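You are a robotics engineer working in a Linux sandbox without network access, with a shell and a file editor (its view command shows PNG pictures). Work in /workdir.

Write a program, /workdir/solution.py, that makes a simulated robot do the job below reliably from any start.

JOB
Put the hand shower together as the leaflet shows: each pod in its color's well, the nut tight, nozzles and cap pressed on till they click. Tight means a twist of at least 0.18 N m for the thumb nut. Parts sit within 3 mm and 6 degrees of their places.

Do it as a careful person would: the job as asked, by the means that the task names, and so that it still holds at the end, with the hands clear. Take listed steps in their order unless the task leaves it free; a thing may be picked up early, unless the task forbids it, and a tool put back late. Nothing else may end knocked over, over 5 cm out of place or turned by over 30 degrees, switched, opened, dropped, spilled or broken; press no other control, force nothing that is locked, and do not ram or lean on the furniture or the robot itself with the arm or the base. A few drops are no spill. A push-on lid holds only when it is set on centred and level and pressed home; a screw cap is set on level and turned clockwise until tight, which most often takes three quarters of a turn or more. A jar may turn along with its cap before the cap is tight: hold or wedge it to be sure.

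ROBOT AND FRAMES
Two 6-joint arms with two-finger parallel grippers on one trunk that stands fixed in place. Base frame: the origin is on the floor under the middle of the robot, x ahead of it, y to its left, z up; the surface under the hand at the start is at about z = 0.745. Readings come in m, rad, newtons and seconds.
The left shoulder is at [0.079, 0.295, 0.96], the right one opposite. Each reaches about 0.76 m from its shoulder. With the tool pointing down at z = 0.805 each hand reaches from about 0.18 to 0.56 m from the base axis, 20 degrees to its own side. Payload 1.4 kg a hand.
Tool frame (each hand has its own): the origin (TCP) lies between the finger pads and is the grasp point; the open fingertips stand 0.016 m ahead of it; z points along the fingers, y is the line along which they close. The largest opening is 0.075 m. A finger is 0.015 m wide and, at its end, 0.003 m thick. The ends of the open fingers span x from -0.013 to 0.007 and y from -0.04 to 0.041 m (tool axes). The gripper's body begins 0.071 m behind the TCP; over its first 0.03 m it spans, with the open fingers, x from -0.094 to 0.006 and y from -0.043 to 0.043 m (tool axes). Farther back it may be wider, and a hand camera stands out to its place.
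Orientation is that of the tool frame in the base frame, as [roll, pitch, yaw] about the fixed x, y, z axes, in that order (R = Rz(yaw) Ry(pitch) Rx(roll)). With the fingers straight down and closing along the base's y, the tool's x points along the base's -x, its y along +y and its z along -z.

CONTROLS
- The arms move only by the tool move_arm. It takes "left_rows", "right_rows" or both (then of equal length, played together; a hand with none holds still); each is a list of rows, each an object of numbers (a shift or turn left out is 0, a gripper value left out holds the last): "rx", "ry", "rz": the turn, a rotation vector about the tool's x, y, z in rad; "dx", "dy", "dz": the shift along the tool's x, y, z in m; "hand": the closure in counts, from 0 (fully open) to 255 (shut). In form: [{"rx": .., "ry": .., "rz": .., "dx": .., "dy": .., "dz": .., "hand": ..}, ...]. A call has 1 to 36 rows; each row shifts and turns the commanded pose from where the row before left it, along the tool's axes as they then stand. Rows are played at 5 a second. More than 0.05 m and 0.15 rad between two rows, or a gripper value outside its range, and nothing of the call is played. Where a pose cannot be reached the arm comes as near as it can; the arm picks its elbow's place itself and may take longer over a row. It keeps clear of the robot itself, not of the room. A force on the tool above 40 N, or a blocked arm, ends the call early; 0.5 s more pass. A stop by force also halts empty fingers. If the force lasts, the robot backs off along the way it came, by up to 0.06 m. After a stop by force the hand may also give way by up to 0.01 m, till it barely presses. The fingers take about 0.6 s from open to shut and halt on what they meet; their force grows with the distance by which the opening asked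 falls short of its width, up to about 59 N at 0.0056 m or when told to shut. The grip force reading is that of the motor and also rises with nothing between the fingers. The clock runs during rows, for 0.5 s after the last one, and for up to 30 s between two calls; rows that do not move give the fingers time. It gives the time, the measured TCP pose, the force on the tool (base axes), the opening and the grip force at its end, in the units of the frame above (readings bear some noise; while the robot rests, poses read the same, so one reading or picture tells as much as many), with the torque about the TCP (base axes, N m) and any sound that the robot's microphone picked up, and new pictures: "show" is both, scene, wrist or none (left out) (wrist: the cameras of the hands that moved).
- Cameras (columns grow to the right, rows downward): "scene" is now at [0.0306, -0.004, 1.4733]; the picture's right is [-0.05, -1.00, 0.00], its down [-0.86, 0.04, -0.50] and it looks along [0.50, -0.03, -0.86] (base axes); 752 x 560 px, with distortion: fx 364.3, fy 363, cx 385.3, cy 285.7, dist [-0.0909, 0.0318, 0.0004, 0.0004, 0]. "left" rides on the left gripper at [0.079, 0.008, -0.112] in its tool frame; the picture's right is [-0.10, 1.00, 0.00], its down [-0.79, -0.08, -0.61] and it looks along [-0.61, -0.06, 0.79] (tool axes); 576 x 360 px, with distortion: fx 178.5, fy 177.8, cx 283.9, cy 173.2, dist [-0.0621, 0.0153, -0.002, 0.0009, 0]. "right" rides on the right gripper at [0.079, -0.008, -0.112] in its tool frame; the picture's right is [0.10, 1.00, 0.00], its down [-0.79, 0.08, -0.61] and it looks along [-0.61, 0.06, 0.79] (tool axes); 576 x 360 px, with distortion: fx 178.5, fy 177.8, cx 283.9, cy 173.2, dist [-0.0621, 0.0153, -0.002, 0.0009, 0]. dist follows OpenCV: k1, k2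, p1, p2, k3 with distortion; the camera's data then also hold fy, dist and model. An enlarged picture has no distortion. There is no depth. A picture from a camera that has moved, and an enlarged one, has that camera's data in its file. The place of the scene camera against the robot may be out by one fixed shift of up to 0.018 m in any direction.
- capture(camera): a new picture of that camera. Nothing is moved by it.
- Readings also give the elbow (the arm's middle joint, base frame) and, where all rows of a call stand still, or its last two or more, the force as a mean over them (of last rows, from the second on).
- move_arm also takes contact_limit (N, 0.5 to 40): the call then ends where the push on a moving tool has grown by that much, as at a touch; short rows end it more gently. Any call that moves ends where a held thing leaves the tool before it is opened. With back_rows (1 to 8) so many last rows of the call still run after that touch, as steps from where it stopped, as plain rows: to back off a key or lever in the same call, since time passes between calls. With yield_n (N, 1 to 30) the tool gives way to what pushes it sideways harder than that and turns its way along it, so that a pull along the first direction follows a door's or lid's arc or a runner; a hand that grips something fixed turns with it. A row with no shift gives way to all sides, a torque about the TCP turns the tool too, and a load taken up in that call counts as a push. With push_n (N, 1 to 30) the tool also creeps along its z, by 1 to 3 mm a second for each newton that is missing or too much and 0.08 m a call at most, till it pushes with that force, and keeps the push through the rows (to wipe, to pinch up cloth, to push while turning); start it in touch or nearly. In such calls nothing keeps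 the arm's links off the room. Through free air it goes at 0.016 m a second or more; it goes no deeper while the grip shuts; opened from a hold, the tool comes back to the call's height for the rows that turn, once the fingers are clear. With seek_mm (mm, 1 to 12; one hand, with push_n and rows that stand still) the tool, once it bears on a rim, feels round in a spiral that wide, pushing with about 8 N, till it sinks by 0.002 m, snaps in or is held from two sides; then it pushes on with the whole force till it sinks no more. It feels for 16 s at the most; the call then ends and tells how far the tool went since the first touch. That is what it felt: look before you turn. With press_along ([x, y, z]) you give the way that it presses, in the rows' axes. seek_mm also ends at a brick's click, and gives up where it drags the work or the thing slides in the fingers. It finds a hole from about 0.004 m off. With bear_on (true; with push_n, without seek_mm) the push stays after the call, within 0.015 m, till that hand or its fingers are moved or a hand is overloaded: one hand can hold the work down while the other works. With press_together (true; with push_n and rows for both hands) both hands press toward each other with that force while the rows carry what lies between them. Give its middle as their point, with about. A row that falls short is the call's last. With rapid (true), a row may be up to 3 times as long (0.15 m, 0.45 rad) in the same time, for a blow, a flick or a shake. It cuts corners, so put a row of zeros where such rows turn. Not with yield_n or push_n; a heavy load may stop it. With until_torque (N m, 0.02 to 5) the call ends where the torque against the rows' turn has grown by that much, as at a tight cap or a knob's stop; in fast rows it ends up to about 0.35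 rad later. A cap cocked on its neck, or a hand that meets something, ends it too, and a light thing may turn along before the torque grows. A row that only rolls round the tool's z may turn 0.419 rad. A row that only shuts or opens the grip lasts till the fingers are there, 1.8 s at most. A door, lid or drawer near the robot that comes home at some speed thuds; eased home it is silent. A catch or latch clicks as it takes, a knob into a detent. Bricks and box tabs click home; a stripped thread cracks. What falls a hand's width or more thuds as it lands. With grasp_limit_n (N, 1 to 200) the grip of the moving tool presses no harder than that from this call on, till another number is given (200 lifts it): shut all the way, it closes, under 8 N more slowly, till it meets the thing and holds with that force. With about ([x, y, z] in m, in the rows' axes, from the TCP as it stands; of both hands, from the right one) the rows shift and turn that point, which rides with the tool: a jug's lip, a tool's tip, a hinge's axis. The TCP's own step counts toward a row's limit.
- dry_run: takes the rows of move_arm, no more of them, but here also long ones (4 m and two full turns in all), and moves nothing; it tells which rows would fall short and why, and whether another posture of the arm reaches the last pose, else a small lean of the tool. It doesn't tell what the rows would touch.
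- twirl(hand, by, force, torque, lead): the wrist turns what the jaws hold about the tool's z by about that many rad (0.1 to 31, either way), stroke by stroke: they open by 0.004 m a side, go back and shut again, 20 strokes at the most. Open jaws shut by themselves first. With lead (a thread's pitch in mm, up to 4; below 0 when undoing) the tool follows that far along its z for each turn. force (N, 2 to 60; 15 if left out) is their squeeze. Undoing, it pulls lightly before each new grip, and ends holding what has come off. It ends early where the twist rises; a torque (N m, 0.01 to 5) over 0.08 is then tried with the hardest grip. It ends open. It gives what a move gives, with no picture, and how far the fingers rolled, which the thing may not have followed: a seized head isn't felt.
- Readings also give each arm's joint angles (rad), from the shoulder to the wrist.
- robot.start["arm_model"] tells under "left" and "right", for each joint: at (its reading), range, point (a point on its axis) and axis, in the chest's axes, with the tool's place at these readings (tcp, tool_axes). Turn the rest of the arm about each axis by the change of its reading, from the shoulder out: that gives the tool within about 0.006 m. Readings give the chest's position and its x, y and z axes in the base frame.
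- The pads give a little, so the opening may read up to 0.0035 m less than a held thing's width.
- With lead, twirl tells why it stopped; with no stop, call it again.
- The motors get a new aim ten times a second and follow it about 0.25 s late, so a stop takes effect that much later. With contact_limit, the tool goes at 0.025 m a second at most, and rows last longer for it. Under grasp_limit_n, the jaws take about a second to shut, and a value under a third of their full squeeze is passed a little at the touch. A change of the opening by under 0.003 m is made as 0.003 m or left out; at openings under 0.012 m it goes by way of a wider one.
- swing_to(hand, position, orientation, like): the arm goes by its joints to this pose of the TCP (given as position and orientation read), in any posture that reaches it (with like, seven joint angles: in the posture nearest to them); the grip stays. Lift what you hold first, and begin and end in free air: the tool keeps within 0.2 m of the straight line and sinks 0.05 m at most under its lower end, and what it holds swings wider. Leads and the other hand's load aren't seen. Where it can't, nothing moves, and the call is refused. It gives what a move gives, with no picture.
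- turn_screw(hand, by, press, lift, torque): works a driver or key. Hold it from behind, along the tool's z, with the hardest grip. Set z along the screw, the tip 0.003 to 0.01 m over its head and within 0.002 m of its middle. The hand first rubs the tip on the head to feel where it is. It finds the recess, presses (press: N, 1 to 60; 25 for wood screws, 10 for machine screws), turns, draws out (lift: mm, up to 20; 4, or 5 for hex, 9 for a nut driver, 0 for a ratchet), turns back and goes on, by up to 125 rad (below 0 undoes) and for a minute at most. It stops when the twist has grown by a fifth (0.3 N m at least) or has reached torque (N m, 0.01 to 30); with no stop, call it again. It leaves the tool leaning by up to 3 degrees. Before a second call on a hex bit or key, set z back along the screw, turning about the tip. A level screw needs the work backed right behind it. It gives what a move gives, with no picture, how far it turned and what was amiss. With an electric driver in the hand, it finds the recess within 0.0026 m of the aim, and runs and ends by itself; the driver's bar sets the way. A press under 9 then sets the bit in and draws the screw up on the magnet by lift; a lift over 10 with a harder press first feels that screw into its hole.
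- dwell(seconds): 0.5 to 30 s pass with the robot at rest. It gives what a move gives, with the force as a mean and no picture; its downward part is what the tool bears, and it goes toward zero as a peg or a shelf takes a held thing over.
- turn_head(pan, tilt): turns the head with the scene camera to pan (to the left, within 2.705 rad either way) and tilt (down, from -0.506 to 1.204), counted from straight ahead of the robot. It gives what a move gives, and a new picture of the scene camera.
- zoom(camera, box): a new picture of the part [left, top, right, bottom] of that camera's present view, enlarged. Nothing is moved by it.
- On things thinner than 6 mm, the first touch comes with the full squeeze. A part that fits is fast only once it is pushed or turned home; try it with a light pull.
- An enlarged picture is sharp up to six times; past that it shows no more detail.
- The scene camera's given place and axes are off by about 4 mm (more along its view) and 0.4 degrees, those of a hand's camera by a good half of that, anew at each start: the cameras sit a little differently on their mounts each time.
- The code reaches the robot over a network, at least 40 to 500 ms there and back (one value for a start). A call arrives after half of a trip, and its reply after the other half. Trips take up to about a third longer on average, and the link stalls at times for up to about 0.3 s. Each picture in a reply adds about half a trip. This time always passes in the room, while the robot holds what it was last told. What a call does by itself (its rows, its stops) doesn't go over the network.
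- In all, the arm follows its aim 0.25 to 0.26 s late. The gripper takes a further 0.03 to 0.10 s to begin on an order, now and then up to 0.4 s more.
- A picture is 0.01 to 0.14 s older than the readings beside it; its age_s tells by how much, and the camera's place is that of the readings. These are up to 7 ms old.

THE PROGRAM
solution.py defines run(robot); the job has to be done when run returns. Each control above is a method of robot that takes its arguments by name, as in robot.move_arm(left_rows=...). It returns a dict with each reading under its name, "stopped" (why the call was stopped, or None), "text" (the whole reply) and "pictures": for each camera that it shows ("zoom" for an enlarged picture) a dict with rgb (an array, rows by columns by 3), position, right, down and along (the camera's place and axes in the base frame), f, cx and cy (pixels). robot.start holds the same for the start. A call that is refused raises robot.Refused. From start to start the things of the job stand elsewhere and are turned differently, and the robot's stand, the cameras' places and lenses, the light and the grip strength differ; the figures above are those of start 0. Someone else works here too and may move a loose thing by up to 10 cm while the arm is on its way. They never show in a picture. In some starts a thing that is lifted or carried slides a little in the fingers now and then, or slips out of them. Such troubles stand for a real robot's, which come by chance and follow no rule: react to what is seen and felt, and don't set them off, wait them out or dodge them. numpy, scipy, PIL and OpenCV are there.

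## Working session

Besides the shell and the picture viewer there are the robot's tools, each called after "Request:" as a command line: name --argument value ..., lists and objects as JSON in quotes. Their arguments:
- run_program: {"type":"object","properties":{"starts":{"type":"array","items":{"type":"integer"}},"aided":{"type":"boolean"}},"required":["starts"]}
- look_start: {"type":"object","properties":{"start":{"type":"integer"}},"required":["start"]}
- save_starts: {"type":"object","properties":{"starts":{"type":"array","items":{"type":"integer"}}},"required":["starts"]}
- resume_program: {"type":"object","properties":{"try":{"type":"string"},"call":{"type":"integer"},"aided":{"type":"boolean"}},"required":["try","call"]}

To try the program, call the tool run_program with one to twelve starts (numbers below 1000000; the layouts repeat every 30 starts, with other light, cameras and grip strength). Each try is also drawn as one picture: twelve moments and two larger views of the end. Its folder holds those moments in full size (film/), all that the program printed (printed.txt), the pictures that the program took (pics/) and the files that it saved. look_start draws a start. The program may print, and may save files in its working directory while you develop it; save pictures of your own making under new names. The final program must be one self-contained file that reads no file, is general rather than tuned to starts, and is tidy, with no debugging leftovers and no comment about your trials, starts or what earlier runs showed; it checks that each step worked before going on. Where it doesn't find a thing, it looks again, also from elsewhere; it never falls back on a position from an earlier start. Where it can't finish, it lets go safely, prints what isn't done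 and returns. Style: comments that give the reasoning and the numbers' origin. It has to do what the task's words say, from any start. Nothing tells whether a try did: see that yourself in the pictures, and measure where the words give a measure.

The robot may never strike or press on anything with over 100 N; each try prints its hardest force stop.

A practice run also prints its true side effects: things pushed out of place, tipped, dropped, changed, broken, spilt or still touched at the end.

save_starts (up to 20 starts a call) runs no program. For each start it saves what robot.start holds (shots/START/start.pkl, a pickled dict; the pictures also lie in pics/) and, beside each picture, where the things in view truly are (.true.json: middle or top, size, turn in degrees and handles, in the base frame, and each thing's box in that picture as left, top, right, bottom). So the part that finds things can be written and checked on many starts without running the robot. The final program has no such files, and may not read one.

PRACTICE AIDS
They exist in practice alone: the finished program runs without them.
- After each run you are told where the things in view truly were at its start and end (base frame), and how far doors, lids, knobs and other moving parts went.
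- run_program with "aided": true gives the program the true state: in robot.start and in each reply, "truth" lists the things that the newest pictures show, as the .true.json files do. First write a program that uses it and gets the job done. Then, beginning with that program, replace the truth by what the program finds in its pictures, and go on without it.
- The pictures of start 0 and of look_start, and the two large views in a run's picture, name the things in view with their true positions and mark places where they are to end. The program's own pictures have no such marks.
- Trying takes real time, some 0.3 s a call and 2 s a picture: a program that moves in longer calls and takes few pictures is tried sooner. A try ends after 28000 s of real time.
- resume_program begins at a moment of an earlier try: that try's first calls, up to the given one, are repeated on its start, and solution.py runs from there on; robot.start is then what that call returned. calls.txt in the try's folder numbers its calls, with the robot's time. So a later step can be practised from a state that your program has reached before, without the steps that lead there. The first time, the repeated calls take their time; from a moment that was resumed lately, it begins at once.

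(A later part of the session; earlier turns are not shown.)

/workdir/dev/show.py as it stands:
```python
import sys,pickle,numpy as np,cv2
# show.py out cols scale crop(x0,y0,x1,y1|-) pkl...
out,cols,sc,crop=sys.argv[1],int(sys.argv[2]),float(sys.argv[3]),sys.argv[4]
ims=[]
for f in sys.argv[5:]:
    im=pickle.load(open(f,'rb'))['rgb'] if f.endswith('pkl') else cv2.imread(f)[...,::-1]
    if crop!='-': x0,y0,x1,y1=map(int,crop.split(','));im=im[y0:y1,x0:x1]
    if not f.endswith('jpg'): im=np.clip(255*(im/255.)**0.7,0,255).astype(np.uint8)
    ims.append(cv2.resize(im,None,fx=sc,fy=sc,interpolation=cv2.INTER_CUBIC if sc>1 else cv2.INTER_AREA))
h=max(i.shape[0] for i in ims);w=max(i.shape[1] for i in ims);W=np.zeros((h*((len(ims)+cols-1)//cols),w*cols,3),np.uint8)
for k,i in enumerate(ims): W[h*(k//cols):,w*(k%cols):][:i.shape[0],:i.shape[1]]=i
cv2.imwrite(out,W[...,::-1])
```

Request:
run_program --starts '[9,0,2,26,13,6,5,10,28]' --aided true

```text
start 9: the program ran to its end; ended at 711 s after 280 calls; force stops 0; side effects: none; picture: runs/045_start9/film.png
truly, at the start (base frame, m): hand shower body middle [0.462, -0.106, 0.783], turned -99.0 degrees; white filter pod middle [0.558, 0.304, 0.758], turned -170.0 degrees; black filter pod middle [0.495, 0.187, 0.758], turned 93.0 degrees; orange filter pod middle [0.307, -0.086, 0.758], turned -137.0 degrees; spacer ring middle [0.394, 0.125, 0.754], turned 169.0 degrees; spreader plate middle [0.357, 0.356, 0.754], turned 163.0 degrees; rotor middle [0.247, 0.171, 0.752], turned 99.0 degrees; face plate middle [0.513, -0.363, 0.76], turned 99.0 degrees; spray nozzle middle [0.32, -0.003, 0.754], turned -56.0 degrees; spray nozzle middle [0.263, -0.422, 0.754], turned -44.0 degrees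; spray nozzle middle [0.28, 0.04, 0.754], turned 7.0 degrees; spray nozzle middle [0.277, -0.186, 0.754], turned -53.0 degrees; thumb nut middle [0.319, -0.235, 0.754], turned -15.0 degrees; center cap middle [0.571, -0.005, 0.752], turned 165.0 degrees
truly, at the end (base frame, m): hand shower body middle [0.362, -0.082, 0.783], turned -90.0 degrees; white filter pod middle [0.379, 0.019, 0.765], turned -79.0 degrees; black filter pod middle [0.495, 0.187, 0.758], turned 93.0 degrees; orange filter pod middle [0.307, -0.086, 0.758], turned -137.0 degrees; spacer ring middle [0.394, 0.125, 0.754], turned 169.0 degrees; spreader plate middle [0.357, 0.356, 0.754], turned 163.0 degrees; rotor middle [0.247, 0.171, 0.752], turned 99.0 degrees; face plate middle [0.513, -0.363, 0.76], turned 99.0 degrees; spray nozzle middle [0.259, -0.025, 0.754], turned -71.0 degrees; spray nozzle middle [0.263, -0.422, 0.754], turned -44.0 degrees; spray nozzle middle [0.28, 0.04, 0.754], turned 7.0 degrees; spray nozzle middle [0.277, -0.186, 0.754], turned -53.0 degrees; thumb nut middle [0.319, -0.235, 0.754], turned -15.0 degrees; center cap middle [0.571, -0.005, 0.752], turned 165.0 degrees; glass shade middle [0.32, -0.695, 0.775], turned -73.0 degrees; glass shade middle [0.495, -0.635, 0.775], turned -90.0 degrees
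Trouble: practice drop of the white pod, 0 mm off.
Seen: the white pod has fallen on the body.
Trouble: there is no way to move the white pod.
Seen: the white pod has fallen on the body.
Trouble: there is no way to move the white pod.
Seen: the white pod has fallen on the body.
Trouble: there is no way to move the white pod.
Seen: the white pod has fallen on the body.
Trouble: there is no way to move the white pod.
Seen: the white pod has fallen on the body.
Trouble: the white pod is not where it was.
practice time is over
The hand shower is assembled.

start 0: the program ran to its end; ended at 610 s after 257 calls; force stops 0; side effects: none; picture: runs/045_start0/film.png
truly, at the start (base frame, m): hand shower body middle [0.51, -0.078, 0.783], turned -82.0 degrees; white filter pod middle [0.305, 0.011, 0.758], turned -67.0 degrees; black filter pod middle [0.409, 0.202, 0.758], turned 65.0 degrees; orange filter pod middle [0.331, 0.173, 0.758], turned 130.0 degrees; spacer ring middle [0.6, 0.205, 0.754], turned 47.0 degrees; spreader plate middle [0.655, 0.383, 0.754], turned -4.0 degrees; rotor middle [0.378, 0.436, 0.752], turned -178.0 degrees; face plate middle [0.427, -0.378, 0.76], turned -101.0 degrees; spray nozzle middle [0.325, -0.051, 0.754], turned 175.0 degrees; spray nozzle middle [0.339, -0.186, 0.754], turned 107.0 degrees; spray nozzle middle [0.289, -0.168, 0.754], turned 170.0 degrees; spray nozzle middle [0.65, -0.096, 0.754], turned 117.0 degrees; thumb nut middle [0.307, -0.102, 0.754], turned -84.0 degrees; center cap middle [0.68, -0.296, 0.752], turned -70.0 degrees
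truly, at the end (base frame, m): hand shower body middle [0.403, -0.05, 0.783], turned -81.0 degrees; white filter pod middle [0.419, 0.027, 0.764], turned 84.0 degrees; black filter pod middle [0.4, 0.052, 0.768], turned 168.0 degrees; orange filter pod middle [0.331, 0.173, 0.758], turned 130.0 degrees; spacer ring middle [0.6, 0.205, 0.754], turned 47.0 degrees; spreader plate middle [0.655, 0.383, 0.754], turned -4.0 degrees; rotor middle [0.378, 0.436, 0.752], turned -178.0 degrees; face plate middle [0.427, -0.378, 0.76], turned -101.0 degrees; spray nozzle middle [0.325, -0.051, 0.754], turned 175.0 degrees; spray nozzle middle [0.339, -0.186, 0.754], turned 107.0 degrees; spray nozzle middle [0.289, -0.168, 0.754], turned 170.0 degrees; spray nozzle middle [0.65, -0.096, 0.754], turned 117.0 degrees; thumb nut middle [0.307, -0.102, 0.754], turned -84.0 degrees; center cap middle [0.68, -0.296, 0.752], turned -70.0 degrees; glass shade middle [0.37, -0.645, 0.775], turned -73.0 degrees
Trouble: practice drop of the white pod, 14 mm off.
Seen: the white pod has fallen on the body.
Seen: the white pod lies 90 degrees from upright.
Trouble: the white pod is not where it was.
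Seen: the white pod lies 90 degrees from upright.
Trouble: stopped in row 7 (left hand): the held thing left the tool; the commanded pose is now the measured one.
Seen: the white pod lies 180 degrees from upright.
Trouble: practice drop of the black pod, 4 mm off.
practice time is over
The hand shower is assembled.

start 2: the program ran to its end; ended at 671 s after 291 calls; force stops 0; side effects: none; picture: runs/045_start2/film.png
truly, at the start (base frame, m): hand shower body middle [0.515, -0.021, 0.783], turned -84.0 degrees; white filter pod middle [0.273, 0.134, 0.758], turned 12.0 degrees; black filter pod middle [0.251, -0.074, 0.758], turned -8.0 degrees; orange filter pod middle [0.353, 0.454, 0.758], turned -110.0 degrees; spacer ring middle [0.533, 0.233, 0.754], turned 104.0 degrees; spreader plate middle [0.275, 0.234, 0.754], turned 96.0 degrees; rotor middle [0.525, 0.426, 0.752], turned 5.0 degrees; face plate middle [0.527, -0.282, 0.76], turned -180.0 degrees; spray nozzle middle [0.298, -0.046, 0.754], turned 163.0 degrees; spray nozzle middle [0.364, -0.276, 0.754], turned 62.0 degrees; spray nozzle middle [0.354, 0.128, 0.754], turned 104.0 degrees; spray nozzle middle [0.356, -0.207, 0.754], turned 27.0 degrees; thumb nut middle [0.396, -0.022, 0.754], turned -5.0 degrees; center cap middle [0.26, -0.235, 0.752], turned -161.0 degrees
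truly, at the end (base frame, m): hand shower body middle [0.331, -0.012, 0.783], turned -77.0 degrees; white filter pod middle [0.341, 0.067, 0.764], turned 72.0 degrees; black filter pod middle [0.295, 0.081, 0.764], turned 153.0 degrees; orange filter pod middle [0.312, 0.035, 0.769], turned 112.0 degrees; spacer ring middle [0.533, 0.233, 0.754], turned 104.0 degrees; spreader plate middle [0.275, 0.234, 0.754], turned 96.0 degrees; rotor middle [0.525, 0.426, 0.752], turned 5.0 degrees; face plate middle [0.527, -0.282, 0.76], turned -180.0 degrees; spray nozzle middle [0.298, -0.046, 0.754], turned 163.0 degrees; spray nozzle middle [0.364, -0.276, 0.754], turned 62.0 degrees; spray nozzle middle [0.354, 0.128, 0.754], turned 104.0 degrees; spray nozzle middle [0.356, -0.207, 0.754], turned 27.0 degrees; thumb nut middle [0.396, -0.022, 0.754], turned -5.0 degrees; center cap middle [0.26, -0.235, 0.752], turned -161.0 degrees; glass shade middle [0.32, -0.595, 0.775], turned -73.0 degrees; glass shade middle [0.495, -0.535, 0.775], turned -90.0 degrees
Trouble: practice drop of the black pod, 20 mm off.
Seen: the black pod has fallen on the body.
Trouble: there is no way to move the black pod.
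Seen: the black pod has fallen on the body.
Trouble: there is no way to move the black pod.
Seen: the black pod has fallen on the body.
Trouble: the black pod has shifted in the fingers.
Trouble: practice drop of the orange pod, 6 mm off.
Seen: the orange pod has fallen on the body.
Trouble: there is no way to move the orange pod.
Seen: the orange pod has fallen on the body.
Trouble: there is no way to move the orange pod.
practice time is over
The hand shower is assembled.

start 26: the program ran to its end; ended at 619 s after 253 calls; force stops 0; side effects: none; picture: runs/045_start26/film.png
truly, at the start (base frame, m): hand shower body middle [0.524, -0.146, 0.783], turned -87.0 degrees; white filter pod middle [0.395, 0.143, 0.758], turned 73.0 degrees; black filter pod middle [0.344, 0.131, 0.758], turned 108.0 degrees; orange filter pod middle [0.543, 0.355, 0.758], turned 10.0 degrees; spacer ring middle [0.513, 0.066, 0.754], turned 170.0 degrees; spreader plate middle [0.595, 0.218, 0.754], turned -128.0 degrees; rotor middle [0.412, 0.227, 0.752], turned -179.0 degrees; face plate middle [0.566, -0.403, 0.76], turned 141.0 degrees; spray nozzle middle [0.291, -0.08, 0.754], turned 157.0 degrees; spray nozzle middle [0.309, -0.267, 0.754], turned -64.0 degrees; spray nozzle middle [0.644, -0.165, 0.754], turned 1.0 degrees; spray nozzle middle [0.314, -0.369, 0.754], turned 149.0 degrees; thumb nut middle [0.317, -0.43, 0.754], turned -151.0 degrees; center cap middle [0.443, -0.463, 0.752], turned -33.0 degrees
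truly, at the end (base frame, m): hand shower body middle [0.358, -0.073, 0.783], turned -88.0 degrees; white filter pod middle [0.382, -0.005, 0.769], turned 136.0 degrees; black filter pod middle [0.344, 0.131, 0.758], turned 108.0 degrees; orange filter pod middle [0.543, 0.355, 0.758], turned 10.0 degrees; spacer ring middle [0.513, 0.066, 0.754], turned 170.0 degrees; spreader plate middle [0.595, 0.218, 0.754], turned -128.0 degrees; rotor middle [0.412, 0.227, 0.752], turned -179.0 degrees; face plate middle [0.566, -0.403, 0.76], turned 141.0 degrees; spray nozzle middle [0.291, -0.08, 0.754], turned 157.0 degrees; spray nozzle middle [0.309, -0.267, 0.754], turned -64.0 degrees; spray nozzle middle [0.644, -0.165, 0.754], turned 1.0 degrees; spray nozzle middle [0.314, -0.369, 0.754], turned 149.0 degrees; thumb nut middle [0.317, -0.43, 0.754], turned -151.0 degrees; center cap middle [0.443, -0.463, 0.752], turned -33.0 degrees; glass shade middle [0.37, -0.745, 0.775], turned -73.0 degrees
Trouble: practice drop of the white pod, 0 mm off.
Seen: the white pod has fallen on the body.
Trouble: there is no way to move the white pod.
Seen: the white pod has fallen on the body.
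Trouble: there is no way to move the white pod.
Seen: the white pod has fallen on the body.
Trouble: there is no way to move the white pod.
Seen: the white pod has fallen on the body.
Trouble: there is no way to move the white pod.
Seen: the white pod has fallen on the body.
Trouble: there is no way to move the white pod.
practice time is over
The hand shower is assembled.

start 13: the program ran to its end; ended at 680 s after 258 calls; force stops 0; side effects: none; picture: runs/045_start13/film.png
truly, at the start (base frame, m): hand shower body middle [0.556, -0.128, 0.783], turned -84.0 degrees; white filter pod middle [0.346, 0.224, 0.758], turned 38.0 degrees; black filter pod middle [0.467, 0.115, 0.758], turned -30.0 degrees; orange filter pod middle [0.433, -0.004, 0.758], turned 13.0 degrees; spacer ring middle [0.588, 0.172, 0.754], turned -78.0 degrees; spreader plate middle [0.533, 0.335, 0.754], turned -71.0 degrees; rotor middle [0.349, 0.105, 0.752], turned -156.0 degrees; face plate middle [0.575, -0.368, 0.76], turned -19.0 degrees; spray nozzle middle [0.424, -0.295, 0.754], turned 124.0 degrees; spray nozzle middle [0.682, -0.262, 0.754], turned 174.0 degrees; spray nozzle middle [0.669, -0.14, 0.754], turned -33.0 degrees; spray nozzle middle [0.668, 0.03, 0.754], turned 97.0 degrees; thumb nut middle [0.385, -0.078, 0.754], turned -57.0 degrees; center cap middle [0.426, -0.41, 0.752], turned 37.0 degrees
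truly, at the end (base frame, m): hand shower body middle [0.342, -0.134, 0.783], turned -96.0 degrees; white filter pod middle [0.354, -0.096, 0.769], turned -97.0 degrees; black filter pod middle [0.467, 0.115, 0.758], turned -30.0 degrees; orange filter pod middle [0.409, 0.015, 0.758], turned -6.0 degrees; spacer ring middle [0.588, 0.172, 0.754], turned -78.0 degrees; spreader plate middle [0.533, 0.335, 0.754], turned -71.0 degrees; rotor middle [0.349, 0.105, 0.752], turned -156.0 degrees; face plate middle [0.575, -0.368, 0.76], turned -19.0 degrees; spray nozzle middle [0.424, -0.295, 0.754], turned 124.0 degrees; spray nozzle middle [0.682, -0.262, 0.754], turned 174.0 degrees; spray nozzle middle [0.669, -0.14, 0.754], turned -33.0 degrees; spray nozzle middle [0.668, 0.03, 0.754], turned 97.0 degrees; thumb nut middle [0.401, -0.173, 0.754], turned -66.0 degrees; center cap middle [0.426, -0.41, 0.752], turned 37.0 degrees; glass shade middle [0.42, -0.695, 0.775], turned -73.0 degrees
Trouble: the thumb nut is not where it was.
Trouble: stopped in row 7 (right hand): the held thing left the tool; the commanded pose is now the measured one.
Trouble: practice drop of the white pod, 1 mm off.
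Seen: the white pod has fallen on the body.
Trouble: there is no way to move the white pod.
Seen: the white pod has fallen on the body.
Trouble: there is no way to move the white pod.
Seen: the white pod has fallen on the body.
Trouble: there is no way to move the white pod.
Seen: the white pod has fallen on the body.
Trouble: there is no way to move the white pod.
practice time is over
The hand shower is assembled.

start 6: the program ran to its end; ended at 678 s after 309 calls; force stops 0; side effects: none; picture: runs/045_start6/film.png
truly, at the start (base frame, m): hand shower body middle [0.545, -0.064, 0.783], turned -79.0 degrees; white filter pod middle [0.38, 0.321, 0.758], turned 102.0 degrees; black filter pod middle [0.469, 0.134, 0.758], turned -38.0 degrees; orange filter pod middle [0.37, 0.098, 0.758], turned 67.0 degrees; spacer ring middle [0.597, 0.17, 0.754], turned 28.0 degrees; spreader plate middle [0.708, 0.38, 0.754], turned 117.0 degrees; rotor middle [0.428, 0.412, 0.752], turned -58.0 degrees; face plate middle [0.625, -0.378, 0.76], turned -79.0 degrees; spray nozzle middle [0.506, -0.259, 0.754], turned 19.0 degrees; spray nozzle middle [0.432, -0.007, 0.754], turned -176.0 degrees; spray nozzle middle [0.668, -0.014, 0.754], turned 107.0 degrees; spray nozzle middle [0.557, -0.252, 0.754], turned -21.0 degrees; thumb nut middle [0.386, -0.22, 0.754], turned -71.0 degrees; center cap middle [0.377, -0.345, 0.752], turned -19.0 degrees
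truly, at the end (base frame, m): hand shower body middle [0.386, -0.085, 0.783], turned -67.0 degrees; white filter pod middle [0.38, 0.321, 0.758], turned 102.0 degrees; black filter pod middle [0.469, 0.134, 0.758], turned -38.0 degrees; orange filter pod middle [0.37, 0.098, 0.758], turned 67.0 degrees; spacer ring middle [0.356, -0.016, 0.771], turned -73.0 degrees; spreader plate middle [0.708, 0.38, 0.754], turned 117.0 degrees; rotor middle [0.428, 0.412, 0.752], turned -58.0 degrees; face plate middle [0.357, -0.016, 0.796], turned -67.0 degrees; spray nozzle middle [0.337, 0.011, 0.808], turned 63.0 degrees; spray nozzle middle [0.389, -0.002, 0.802], turned -91.0 degrees; spray nozzle middle [0.668, -0.014, 0.754], turned 107.0 degrees; spray nozzle middle [0.557, -0.252, 0.754], turned -21.0 degrees; thumb nut middle [0.386, -0.22, 0.754], turned -71.0 degrees; center cap middle [0.377, -0.345, 0.752], turned -19.0 degrees; glass shade middle [0.42, -0.645, 0.775], turned -73.0 degrees
Trouble: the body is not where it was.
Trouble: stopped in row 6 (right hand): the held thing left the tool; the commanded pose is now the measured one.
Trouble: practice drop of the nozzle, 0 mm off.
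Seen: the nozzle has fallen on the body.
The nozzle has clicked.
Trouble: practice drop of the nozzle, 8 mm off.
practice time is over
The hand shower is assembled.

start 5: the program ran to its end; ended at 631 s after 288 calls; force stops 0; side effects: none; picture: runs/045_start5/film.png
truly, at the start (base frame, m): hand shower body middle [0.466, -0.054, 0.783], turned -99.0 degrees; white filter pod middle [0.358, 0.397, 0.758], turned 104.0 degrees; black filter pod middle [0.262, -0.125, 0.758], turned 135.0 degrees; orange filter pod middle [0.272, 0.378, 0.758], turned -178.0 degrees; spacer ring middle [0.277, 0.124, 0.754], turned 126.0 degrees; spreader plate middle [0.383, 0.272, 0.754], turned 6.0 degrees; rotor middle [0.574, 0.266, 0.752], turned 173.0 degrees; face plate middle [0.544, -0.451, 0.76], turned 84.0 degrees; spray nozzle middle [0.317, -0.047, 0.754], turned 175.0 degrees; spray nozzle middle [0.436, 0.146, 0.754], turned -12.0 degrees; spray nozzle middle [0.327, -0.192, 0.754], turned -35.0 degrees; spray nozzle middle [0.243, -0.429, 0.754], turned -73.0 degrees; thumb nut middle [0.378, -0.222, 0.754], turned 83.0 degrees; center cap middle [0.301, -0.252, 0.752], turned -120.0 degrees; leaflet middle [0.667, -0.038, 0.878], turned -92.0 degrees
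truly, at the end (base frame, m): hand shower body middle [0.376, -0.045, 0.783], turned -83.0 degrees; white filter pod middle [0.358, 0.397, 0.758], turned 104.0 degrees; black filter pod middle [0.262, -0.125, 0.758], turned 135.0 degrees; orange filter pod middle [0.272, 0.378, 0.758], turned -178.0 degrees; spacer ring middle [0.366, 0.029, 0.771], turned 113.0 degrees; spreader plate middle [0.383, 0.272, 0.754], turned 6.0 degrees; rotor middle [0.574, 0.266, 0.752], turned 173.0 degrees; face plate middle [0.367, 0.029, 0.796], turned 7.0 degrees; spray nozzle middle [0.402, 0.034, 0.801], turned -51.0 degrees; spray nozzle middle [0.35, 0.062, 0.808], turned -28.0 degrees; spray nozzle middle [0.327, -0.192, 0.754], turned -35.0 degrees; spray nozzle middle [0.243, -0.429, 0.754], turned -73.0 degrees; thumb nut middle [0.378, -0.222, 0.754], turned 83.0 degrees; center cap middle [0.301, -0.252, 0.752], turned -120.0 degrees; glass shade middle [0.32, -0.695, 0.775], turned -73.0 degrees; glass shade middle [0.495, -0.635, 0.775], turned -90.0 degrees
Trouble: stopped in row 7 (right hand): the held thing left the tool; the commanded pose is now the measured one.
Trouble: practice drop of the nozzle, 3 mm off.
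Seen: the nozzle lies 180 degrees from upright.
The nozzle has clicked.
Trouble: practice drop of the nozzle, 14 mm off.
Trouble: the nozzle is not where it was.
practice time is over
The hand shower is assembled.

start 10: the program ran to its end; ended at 577 s after 309 calls; force stops 0; side effects: none; picture: runs/045_start10/film.png
truly, at the start (base frame, m): hand shower body middle [0.506, -0.032, 0.783], turned 95.0 degrees; white filter pod middle [0.318, 0.251, 0.758], turned -112.0 degrees; black filter pod middle [0.524, 0.19, 0.758], turned -77.0 degrees; orange filter pod middle [0.322, 0.098, 0.758], turned -105.0 degrees; spacer ring middle [0.592, 0.299, 0.754], turned -116.0 degrees; spreader plate middle [0.375, 0.427, 0.754], turned -59.0 degrees; rotor middle [0.303, 0.182, 0.752], turned -157.0 degrees; face plate middle [0.508, -0.261, 0.76], turned -143.0 degrees; spray nozzle middle [0.39, 0.051, 0.754], turned 174.0 degrees; spray nozzle middle [0.303, -0.252, 0.754], turned 15.0 degrees; spray nozzle middle [0.62, -0.03, 0.754], turned -87.0 degrees; spray nozzle middle [0.382, -0.302, 0.754], turned 60.0 degrees; thumb nut middle [0.381, -0.027, 0.754], turned -105.0 degrees; center cap middle [0.543, -0.373, 0.752], turned 143.0 degrees
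truly, at the end (base frame, m): hand shower body middle [0.297, -0.042, 0.783], turned 104.0 degrees; white filter pod middle [0.318, 0.251, 0.758], turned -112.0 degrees; black filter pod middle [0.524, 0.19, 0.758], turned -77.0 degrees; orange filter pod middle [0.322, 0.098, 0.758], turned -105.0 degrees; spacer ring middle [0.315, -0.114, 0.771], turned -161.0 degrees; spreader plate middle [0.375, 0.427, 0.754], turned -59.0 degrees; rotor middle [0.303, 0.182, 0.752], turned -157.0 degrees; face plate middle [0.315, -0.114, 0.796], turned -76.0 degrees; spray nozzle middle [0.281, -0.123, 0.801], turned 148.0 degrees; spray nozzle middle [0.307, -0.08, 0.801], turned 40.0 degrees; spray nozzle middle [0.62, -0.03, 0.754], turned -87.0 degrees; spray nozzle middle [0.382, -0.302, 0.754], turned 60.0 degrees; thumb nut middle [0.381, -0.027, 0.754], turned -105.0 degrees; center cap middle [0.543, -0.373, 0.752], turned 143.0 degrees; glass shade middle [0.37, -0.645, 0.775], turned -73.0 degrees
Trouble: practice drop of the nozzle, 20 mm off.
Seen: the nozzle has fallen on the body.
The nozzle has clicked.
Trouble: practice drop of the nozzle, 5 mm off.
Seen: the nozzle has fallen on the body.
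The nozzle has clicked.
The hand shower is assembled.

start 28: the program ran to its end; ended at 650 s after 261 calls; force stops 0; side effects: none; picture: runs/045_start28/film.png
truly, at the start (base frame, m): hand shower body middle [0.595, -0.135, 0.783], turned 71.0 degrees; white filter pod middle [0.455, 0.194, 0.758], turned 132.0 degrees; black filter pod middle [0.553, 0.231, 0.758], turned -41.0 degrees; orange filter pod middle [0.694, 0.078, 0.758], turned -72.0 degrees; spacer ring middle [0.579, 0.134, 0.754], turned -5.0 degrees; spreader plate middle [0.746, 0.263, 0.754], turned 158.0 degrees; rotor middle [0.489, 0.308, 0.752], turned -61.0 degrees; face plate middle [0.659, -0.468, 0.76], turned -98.0 degrees; spray nozzle middle [0.455, -0.286, 0.754], turned -129.0 degrees; spray nozzle middle [0.475, 0.054, 0.754], turned 8.0 degrees; spray nozzle middle [0.501, -0.471, 0.754], turned -179.0 degrees; spray nozzle middle [0.428, -0.349, 0.754], turned -82.0 degrees; thumb nut middle [0.368, -0.332, 0.754], turned 16.0 degrees; center cap middle [0.457, -0.174, 0.752], turned 104.0 degrees; glass shade middle [0.42, -0.745, 0.775], turned -73.0 degrees
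truly, at the end (base frame, m): hand shower body middle [0.378, 0.031, 0.783], turned 80.0 degrees; white filter pod middle [0.198, 0.115, 0.059], turned 139.0 degrees; black filter pod middle [0.553, 0.231, 0.758], turned -41.0 degrees; orange filter pod middle [0.694, 0.078, 0.758], turned -72.0 degrees; spacer ring middle [0.579, 0.134, 0.754], turned -5.0 degrees; spreader plate middle [0.746, 0.263, 0.754], turned 158.0 degrees; rotor middle [0.489, 0.308, 0.752], turned -61.0 degrees; face plate middle [0.659, -0.468, 0.76], turned -98.0 degrees; spray nozzle middle [0.455, -0.286, 0.754], turned -129.0 degrees; spray nozzle middle [0.475, 0.054, 0.754], turned 8.0 degrees; spray nozzle middle [0.501, -0.471, 0.754], turned -179.0 degrees; spray nozzle middle [0.428, -0.349, 0.754], turned -82.0 degrees; thumb nut middle [0.368, -0.332, 0.754], turned 16.0 degrees; center cap middle [0.457, -0.174, 0.752], turned 104.0 degrees; glass shade middle [0.42, -0.745, 0.775], turned -73.0 degrees
Trouble: practice drop of the white pod, 6 mm off.
Seen: the white pod has fallen on the body.
Trouble: the right arm fell short.
Seen: the white pod has fallen on the body.
Trouble: the right arm fell short.
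Trouble: the white pod is not where it was.
Trouble: the white pod is not where it was.
practice time is over
The hand shower is assembled.
```

```bash
cd /workdir; for s in 9 0 2 26 13 28 5; do echo == $s; grep -E "seek |TRUTH|PRINT|take |ferry " runs/045_start$s/log.txt | grep -v -E 'CHECKP|!!|fallen on' | sed -e "s/('hand shower body', [^)]*), //" | cut -c1-170 | awk '/practice drop/{f=1} f' | head -24; done
```

```text
== 9
 77   170  PRINT Trouble: practice drop of the white pod, 0 mm off.
115   247    seek 0.3795778894409631 [376.3  11.8 765.6] 84.11859869889983
115   247    TRUTH [('white filter pod', [0.378, 0.013, 0.766])]
115   247    ferry white pod@[376.3  11.8]/84 (left,right)
115   247  PRINT Trouble: there is no way to move the white pod.
153   350    seek 0.39245828259470444 [379.3  14.6 770.3] 106.81719045578755
153   350    TRUTH [('white filter pod', [0.378, 0.013, 0.766])]
153   350    ferry white pod@[379.3  14.6]/106 (left,right)
153   350  PRINT Trouble: there is no way to move the white pod.
191   461    seek 0.41729072680972323 [376.5  12.3 767.6] 83.67852494188955
191   461    TRUTH [('white filter pod', [0.378, 0.013, 0.766])]
191   461    ferry white pod@[376.5  12.3]/83 (left,right)
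191   461  PRINT Trouble: there is no way to move the white pod.
229   560    seek 0.3890730857645962 [376.2  13.7 766.3] 83.32789979547532
229   560    TRUTH [('white filter pod', [0.378, 0.013, 0.766])]
229   560    ferry white pod@[376.2  13.7]/83 (left,right)
229   560  PRINT Trouble: there is no way to move the white pod.
267   659    seek 0.4135010789934875 [379.5  15.4 769.9] 106.49808408839517
267   659    TRUTH [('white filter pod', [0.378, 0.013, 0.766])]
267   659    ferry white pod@[379.5  15.4]/106 (left,right)
267   659     take right white pod@[379.5  15.4]/106 (3.142,0.4189,1)
276   699  PRINT Trouble: the white pod is not where it was.
279   704  PRINT practice time is over
280   711  PRINT The hand shower is assembled.
== 0
 64   147  PRINT Trouble: practice drop of the white pod, 14 mm off.
102   225    seek 0.44402293118735814 [412.0  21.8 775.4] 178.8264113012546
102   225    TRUTH [('white filter pod', [0.411, 0.019, 0.771])]
102   225    ferry white pod@[412.0  21.8]/178 (left,right)
102   225     take right white pod@[412.0  21.8]/178 (4.055,-0.6283,1)
124   295  PRINT Seen: the white pod lies 90 degrees from upright.
124   295   ferry white pod@[442.5 134.3]/90 (left)
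124   295    take left white pod@[442.5 134.3]/90 (0,0,1)
132   329  PRINT Trouble: the white pod is not where it was.
151   380    seek 0.328312639346925 [420.1  23.5 760.1] 166.8574222750616
151   380    TRUTH [('white filter pod', [0.443, 0.128, 0.759])]
151   380   ferry white pod@[443.2 130.1]/90 (left)
151   380    take left white pod@[443.2 130.1]/90 (0,-0.6283,1)
154   406  PRINT Seen: the white pod lies 90 degrees from upright.
154   406   ferry white pod@[445.0 132.9]/90 (left)
154   406    take left white pod@[445.0 132.9]/90 (3.142,0.8029,1)
164   428  PRINT Trouble: stopped in row 7 (left hand): the held thing left the tool; the commanded pose is now the measured one.
175   440   take left white pod@[411.5 113.4] (0.5259,0,1)
179   466  PRINT Seen: the white pod lies 180 degrees from upright.
179   466   ferry white pod@[412.3 114.1]/180 (left)
179   466    take left white pod@[412.3 114.1]/180 (0.7945,-0.6283,1)
197   499    take left white pod@[439.7 129.2]/90 (0,-0.6283,1)
216   536   take left white pod@[443.5 127.9] (0.3503,0,1)
240   578   take left black pod@[409.7 204.6] (-0.2922,0,1)
== 2
 81   153  PRINT Trouble: practice drop of the black pod, 20 mm off.
 99   191    seek 0.4906292111377626 [283.9  58.1 770.5] 148.33933624865628
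 99   191    TRUTH [('black filter pod', [0.283, 0.059, 0.769])]
 99   191    ferry black pod@[283.9  58.1]/148 (left,right)
 99   191  PRINT Trouble: there is no way to move the black pod.
117   261    seek 0.48962788233842813 [283.4  58.0 771.9] 147.98202027093333
117   261    TRUTH [('black filter pod', [0.283, 0.059, 0.769])]
117   261    ferry black pod@[283.4  58.0]/147 (left,right)
117   261  PRINT Trouble: there is no way to move the black pod.
135   332    seek 0.476787503108647 [283.5  59.7 768.9] 31.134752555430197
135   332    TRUTH [('black filter pod', [0.283, 0.059, 0.769])]
135   332    ferry black pod@[283.5  59.7]/31 (left,right)
135   332     take left black pod@[283.5  59.7]/31 (0.01785,0,1)
146   376  PRINT Trouble: the black pod has shifted in the fingers.
164   406   take left black pod@[414.6  57.8] (-0.6561,0,1)
197   466   take left orange pod@[356.9 458.7] (0.4678,0,1)
211   495  PRINT Trouble: practice drop of the orange pod, 6 mm off.
250   563    seek 0.3928531268249658 [313.0  36.8 771.9] 61.82496452795804
250   563    TRUTH [('orange filter pod', [0.312, 0.035, 0.769])]
250   563    ferry orange pod@[313.0  36.8]/61 (left,right)
250   563  PRINT Trouble: there is no way to move the orange pod.
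288   647    seek 0.4084912421376182 [313.5  35.3 771.9] 61.88270093982422
288   647    TRUTH [('orange filter pod', [0.312, 0.035, 0.769])]
288   647    ferry orange pod@[313.5  35.3]/61 (left,right)
== 26
 59   123  PRINT Trouble: practice drop of the white pod, 0 mm off.
 97   199    seek 0.41253805451600395 [382.4  -6.6 764.0] 56.32169012987797
 97   199    TRUTH [('white filter pod', [0.382, -0.005, 0.769])]
 97   199    ferry white pod@[382.4  -6.6]/56 (left,right)
 97   199  PRINT Trouble: there is no way to move the white pod.
136   294    seek 0.4736481064106952 [380.5  -7.3 769.0] 56.8391803868374
136   294    TRUTH [('white filter pod', [0.382, -0.005, 0.769])]
136   294    ferry white pod@[380.5  -7.3]/56 (left,right)
136   294  PRINT Trouble: there is no way to move the white pod.
173   395    seek 0.38671418790960754 [381.6  -8.7 764.9] 56.43101650526401
173   395    TRUTH [('white filter pod', [0.382, -0.005, 0.769])]
173   395    ferry white pod@[381.6  -8.7]/56 (left,right)
173   395  PRINT Trouble: there is no way to move the white pod.
211   495    seek 0.37810063599934507 [382.9  -8.3 765.1] 55.822101770900076
211   495    TRUTH [('white filter pod', [0.382, -0.005, 0.769])]
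211   495    ferry white pod@[382.9  -8.3]/55 (left,right)
211   495  PRINT Trouble: there is no way to move the white pod.
250   593    seek 0.5005613041139942 [379.6  -7.0 769.0] 57.595380019058666
250   593    TRUTH [('white filter pod', [0.382, -0.005, 0.769])]
250   593    ferry white pod@[379.6  -7.0]/57 (left,right)
250   593  PRINT Trouble: there is no way to move the white pod.
252   613  PRINT practice time is over
253   619  PRINT The hand shower is assembled.
== 13
102   233  PRINT Trouble: practice drop of the white pod, 1 mm off.
140   310    seek 0.6746324789708925 [ 364.8 -102.4  767.1] 155.6025679816449
140   310    TRUTH [('white filter pod', [0.354, -0.096, 0.769])]
140   310    ferry white pod@[ 364.8 -102.4]/155 (left,right)
140   310  PRINT Trouble: there is no way to move the white pod.
178   424    seek 0.6455553548785525 [ 364.9 -100.2  767.1] 155.08850711044278
178   424    TRUTH [('white filter pod', [0.354, -0.096, 0.769])]
178   424    ferry white pod@[ 364.9 -100.2]/155 (left,right)
178   424  PRINT Trouble: there is no way to move the white pod.
216   534    seek 0.6671663875003362 [364.3 -99.7 767.7] 155.3544070627277
216   534    TRUTH [('white filter pod', [0.354, -0.096, 0.769])]
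216   534    ferry white pod@[364.3 -99.7]/155 (left,right)
216   534  PRINT Trouble: there is no way to move the white pod.
254   638    seek 0.6606283016976351 [364.4 -99.8 767.5] 155.4196016902739
254   638    TRUTH [('white filter pod', [0.354, -0.096, 0.769])]
254   638    ferry white pod@[364.4 -99.8]/155 (left,right)
254   638  PRINT Trouble: there is no way to move the white pod.
256   671  PRINT practice time is over
258   680  PRINT The hand shower is assembled.
== 28
 60   124  PRINT Trouble: practice drop of the white pod, 6 mm off.
 97   198    seek 0.375742341465938 [332.2 -42.0 783.7] 62.70505145883994
 97   198    TRUTH [('white filter pod', [0.198, 0.115, 0.059])]
 97   198    ferry white pod@[332.2 -42.0]/62 (left,right)
 97   198     take right white pod@[332.2 -42.0]/62 (3.142,0.4189,1)
102   227  PRINT Trouble: the right arm fell short.
140   304    seek 0.375916206416423 [337.1 -45.6 781.5] 63.333994006525224
140   304    TRUTH [('white filter pod', [0.198, 0.115, 0.059])]
140   304    ferry white pod@[337.1 -45.6]/63 (left,right)
140   304     take right white pod@[337.1 -45.6]/63 (3.142,0.4189,1)
145   339  PRINT Trouble: the right arm fell short.
183   419    seek 0.332062102854641 [347.5 -65.8 769.3] 152.7889760097868
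183   419    TRUTH [('white filter pod', [0.198, 0.115, 0.059])]
197   456   ferry white pod@[548.4 108.5]/180 (right)
197   456    take left white pod@[548.4 108.5]/180 (-1.677,0.8727,1)
200   485  PRINT Trouble: the white pod is not where it was.
238   567    seek 0.3261383110199881 [343.3 -47.9 742.9] 152.5477985233003
238   567    TRUTH [('white filter pod', [0.198, 0.115, 0.059])]
252   602   ferry white pod@[313.6   4.4]/90 (right)
252   602    take right white pod@[313.6   4.4]/90 (3.142,0,1)
257   636  PRINT Trouble: the white pod is not where it was.
260   644  PRINT practice time is over
261   650  PRINT The hand shower is assembled.
== 5
155   327  PRINT Trouble: practice drop of the nozzle, 3 mm off.
166   339   take right nozzle@[439.1 -33.4] (-0.149,0,1)
170   359  PRINT Seen: the nozzle lies 180 degrees from upright.
170   359   ferry nozzle@[438.4 -29.5]/180 (left)
170   359    take right nozzle@[438.4 -29.5]/180 (1.691,0.8029,1)
189   415    take right nozzle@[259.1 -64.9]/92 (3.142,0.8029,1)
205   451   take left nozzle@[260.4 -58.7] (0.238,0,1)
235   526   PRINT The nozzle has clicked.
235   526   take left nozzle@[442.4 141.6] (-0.3894,0,1)
249   554  PRINT Trouble: practice drop of the nozzle, 14 mm off.
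280   592   take left nozzle@[432.4  31.7] (0.1622,0,1)
284   614  PRINT Trouble: the nozzle is not where it was.
287   625  PRINT practice time is over
288   631  PRINT The hand shower is assembled.
```

```bash
cd /workdir && for s in 9 2 26 13 28; do ls runs/045_start$s/seek*; done | tr '\n' ' '; f=""; for s in 9 2 26 13 28 5; do n=$(ls runs/045_start$s/seek_*.pkl | sed -e 's/.*seek_//;s/.pkl//' | sort -n | head -1); m=$(printf %03d $((n-3))); f="$f runs/045_start$s/fit/$m.jpg runs/045_start$s/fit/$(printf %03d $n).jpg"; done; ./py dev/show.py v/a.png 4 0.8 - $f
```

```text
runs/045_start9/seek_115.pkl runs/045_start9/seek_153.pkl runs/045_start9/seek_191.pkl runs/045_start9/seek_229.pkl runs/045_start9/seek_267.pkl runs/045_start2/seek_117.pkl runs/045_start2/seek_135.pkl runs/045_start2/seek_250.pkl runs/045_start2/seek_288.pkl runs/045_start2/seek_99.pkl runs/045_start26/seek_136.pkl runs/045_start26/seek_173.pkl runs/045_start26/seek_211.pkl runs/045_start26/seek_250.pkl runs/045_start26/seek_97.pkl runs/045_start13/seek_140.pkl runs/045_start13/seek_178.pkl runs/045_start13/seek_216.pkl runs/045_start13/seek_254.pkl runs/045_start28/seek_140.pkl runs/045_start28/seek_183.pkl runs/045_start28/seek_238.pkl runs/045_start28/seek_97.pkl ls: cannot access 'runs/045_start5/seek_*.pkl': No such file or directory
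[ WARN:0@0.043] global loadsave.cpp:275 findDecoder imread_('runs/045_start5/fit/-03.jpg'): can't open/read file: check file path/integrity
Traceback (most recent call last):
  File "/workdir/dev/show.py", line 6, in <module>
    im=pickle.load(open(f,'rb'))['rgb'] if f.endswith('pkl') else cv2.imread(f)[...,::-1]
                                                                  ~~~~~~~~~~~~~^^^^^^^^^^
TypeError: 'NoneType' object is not subscriptable
```

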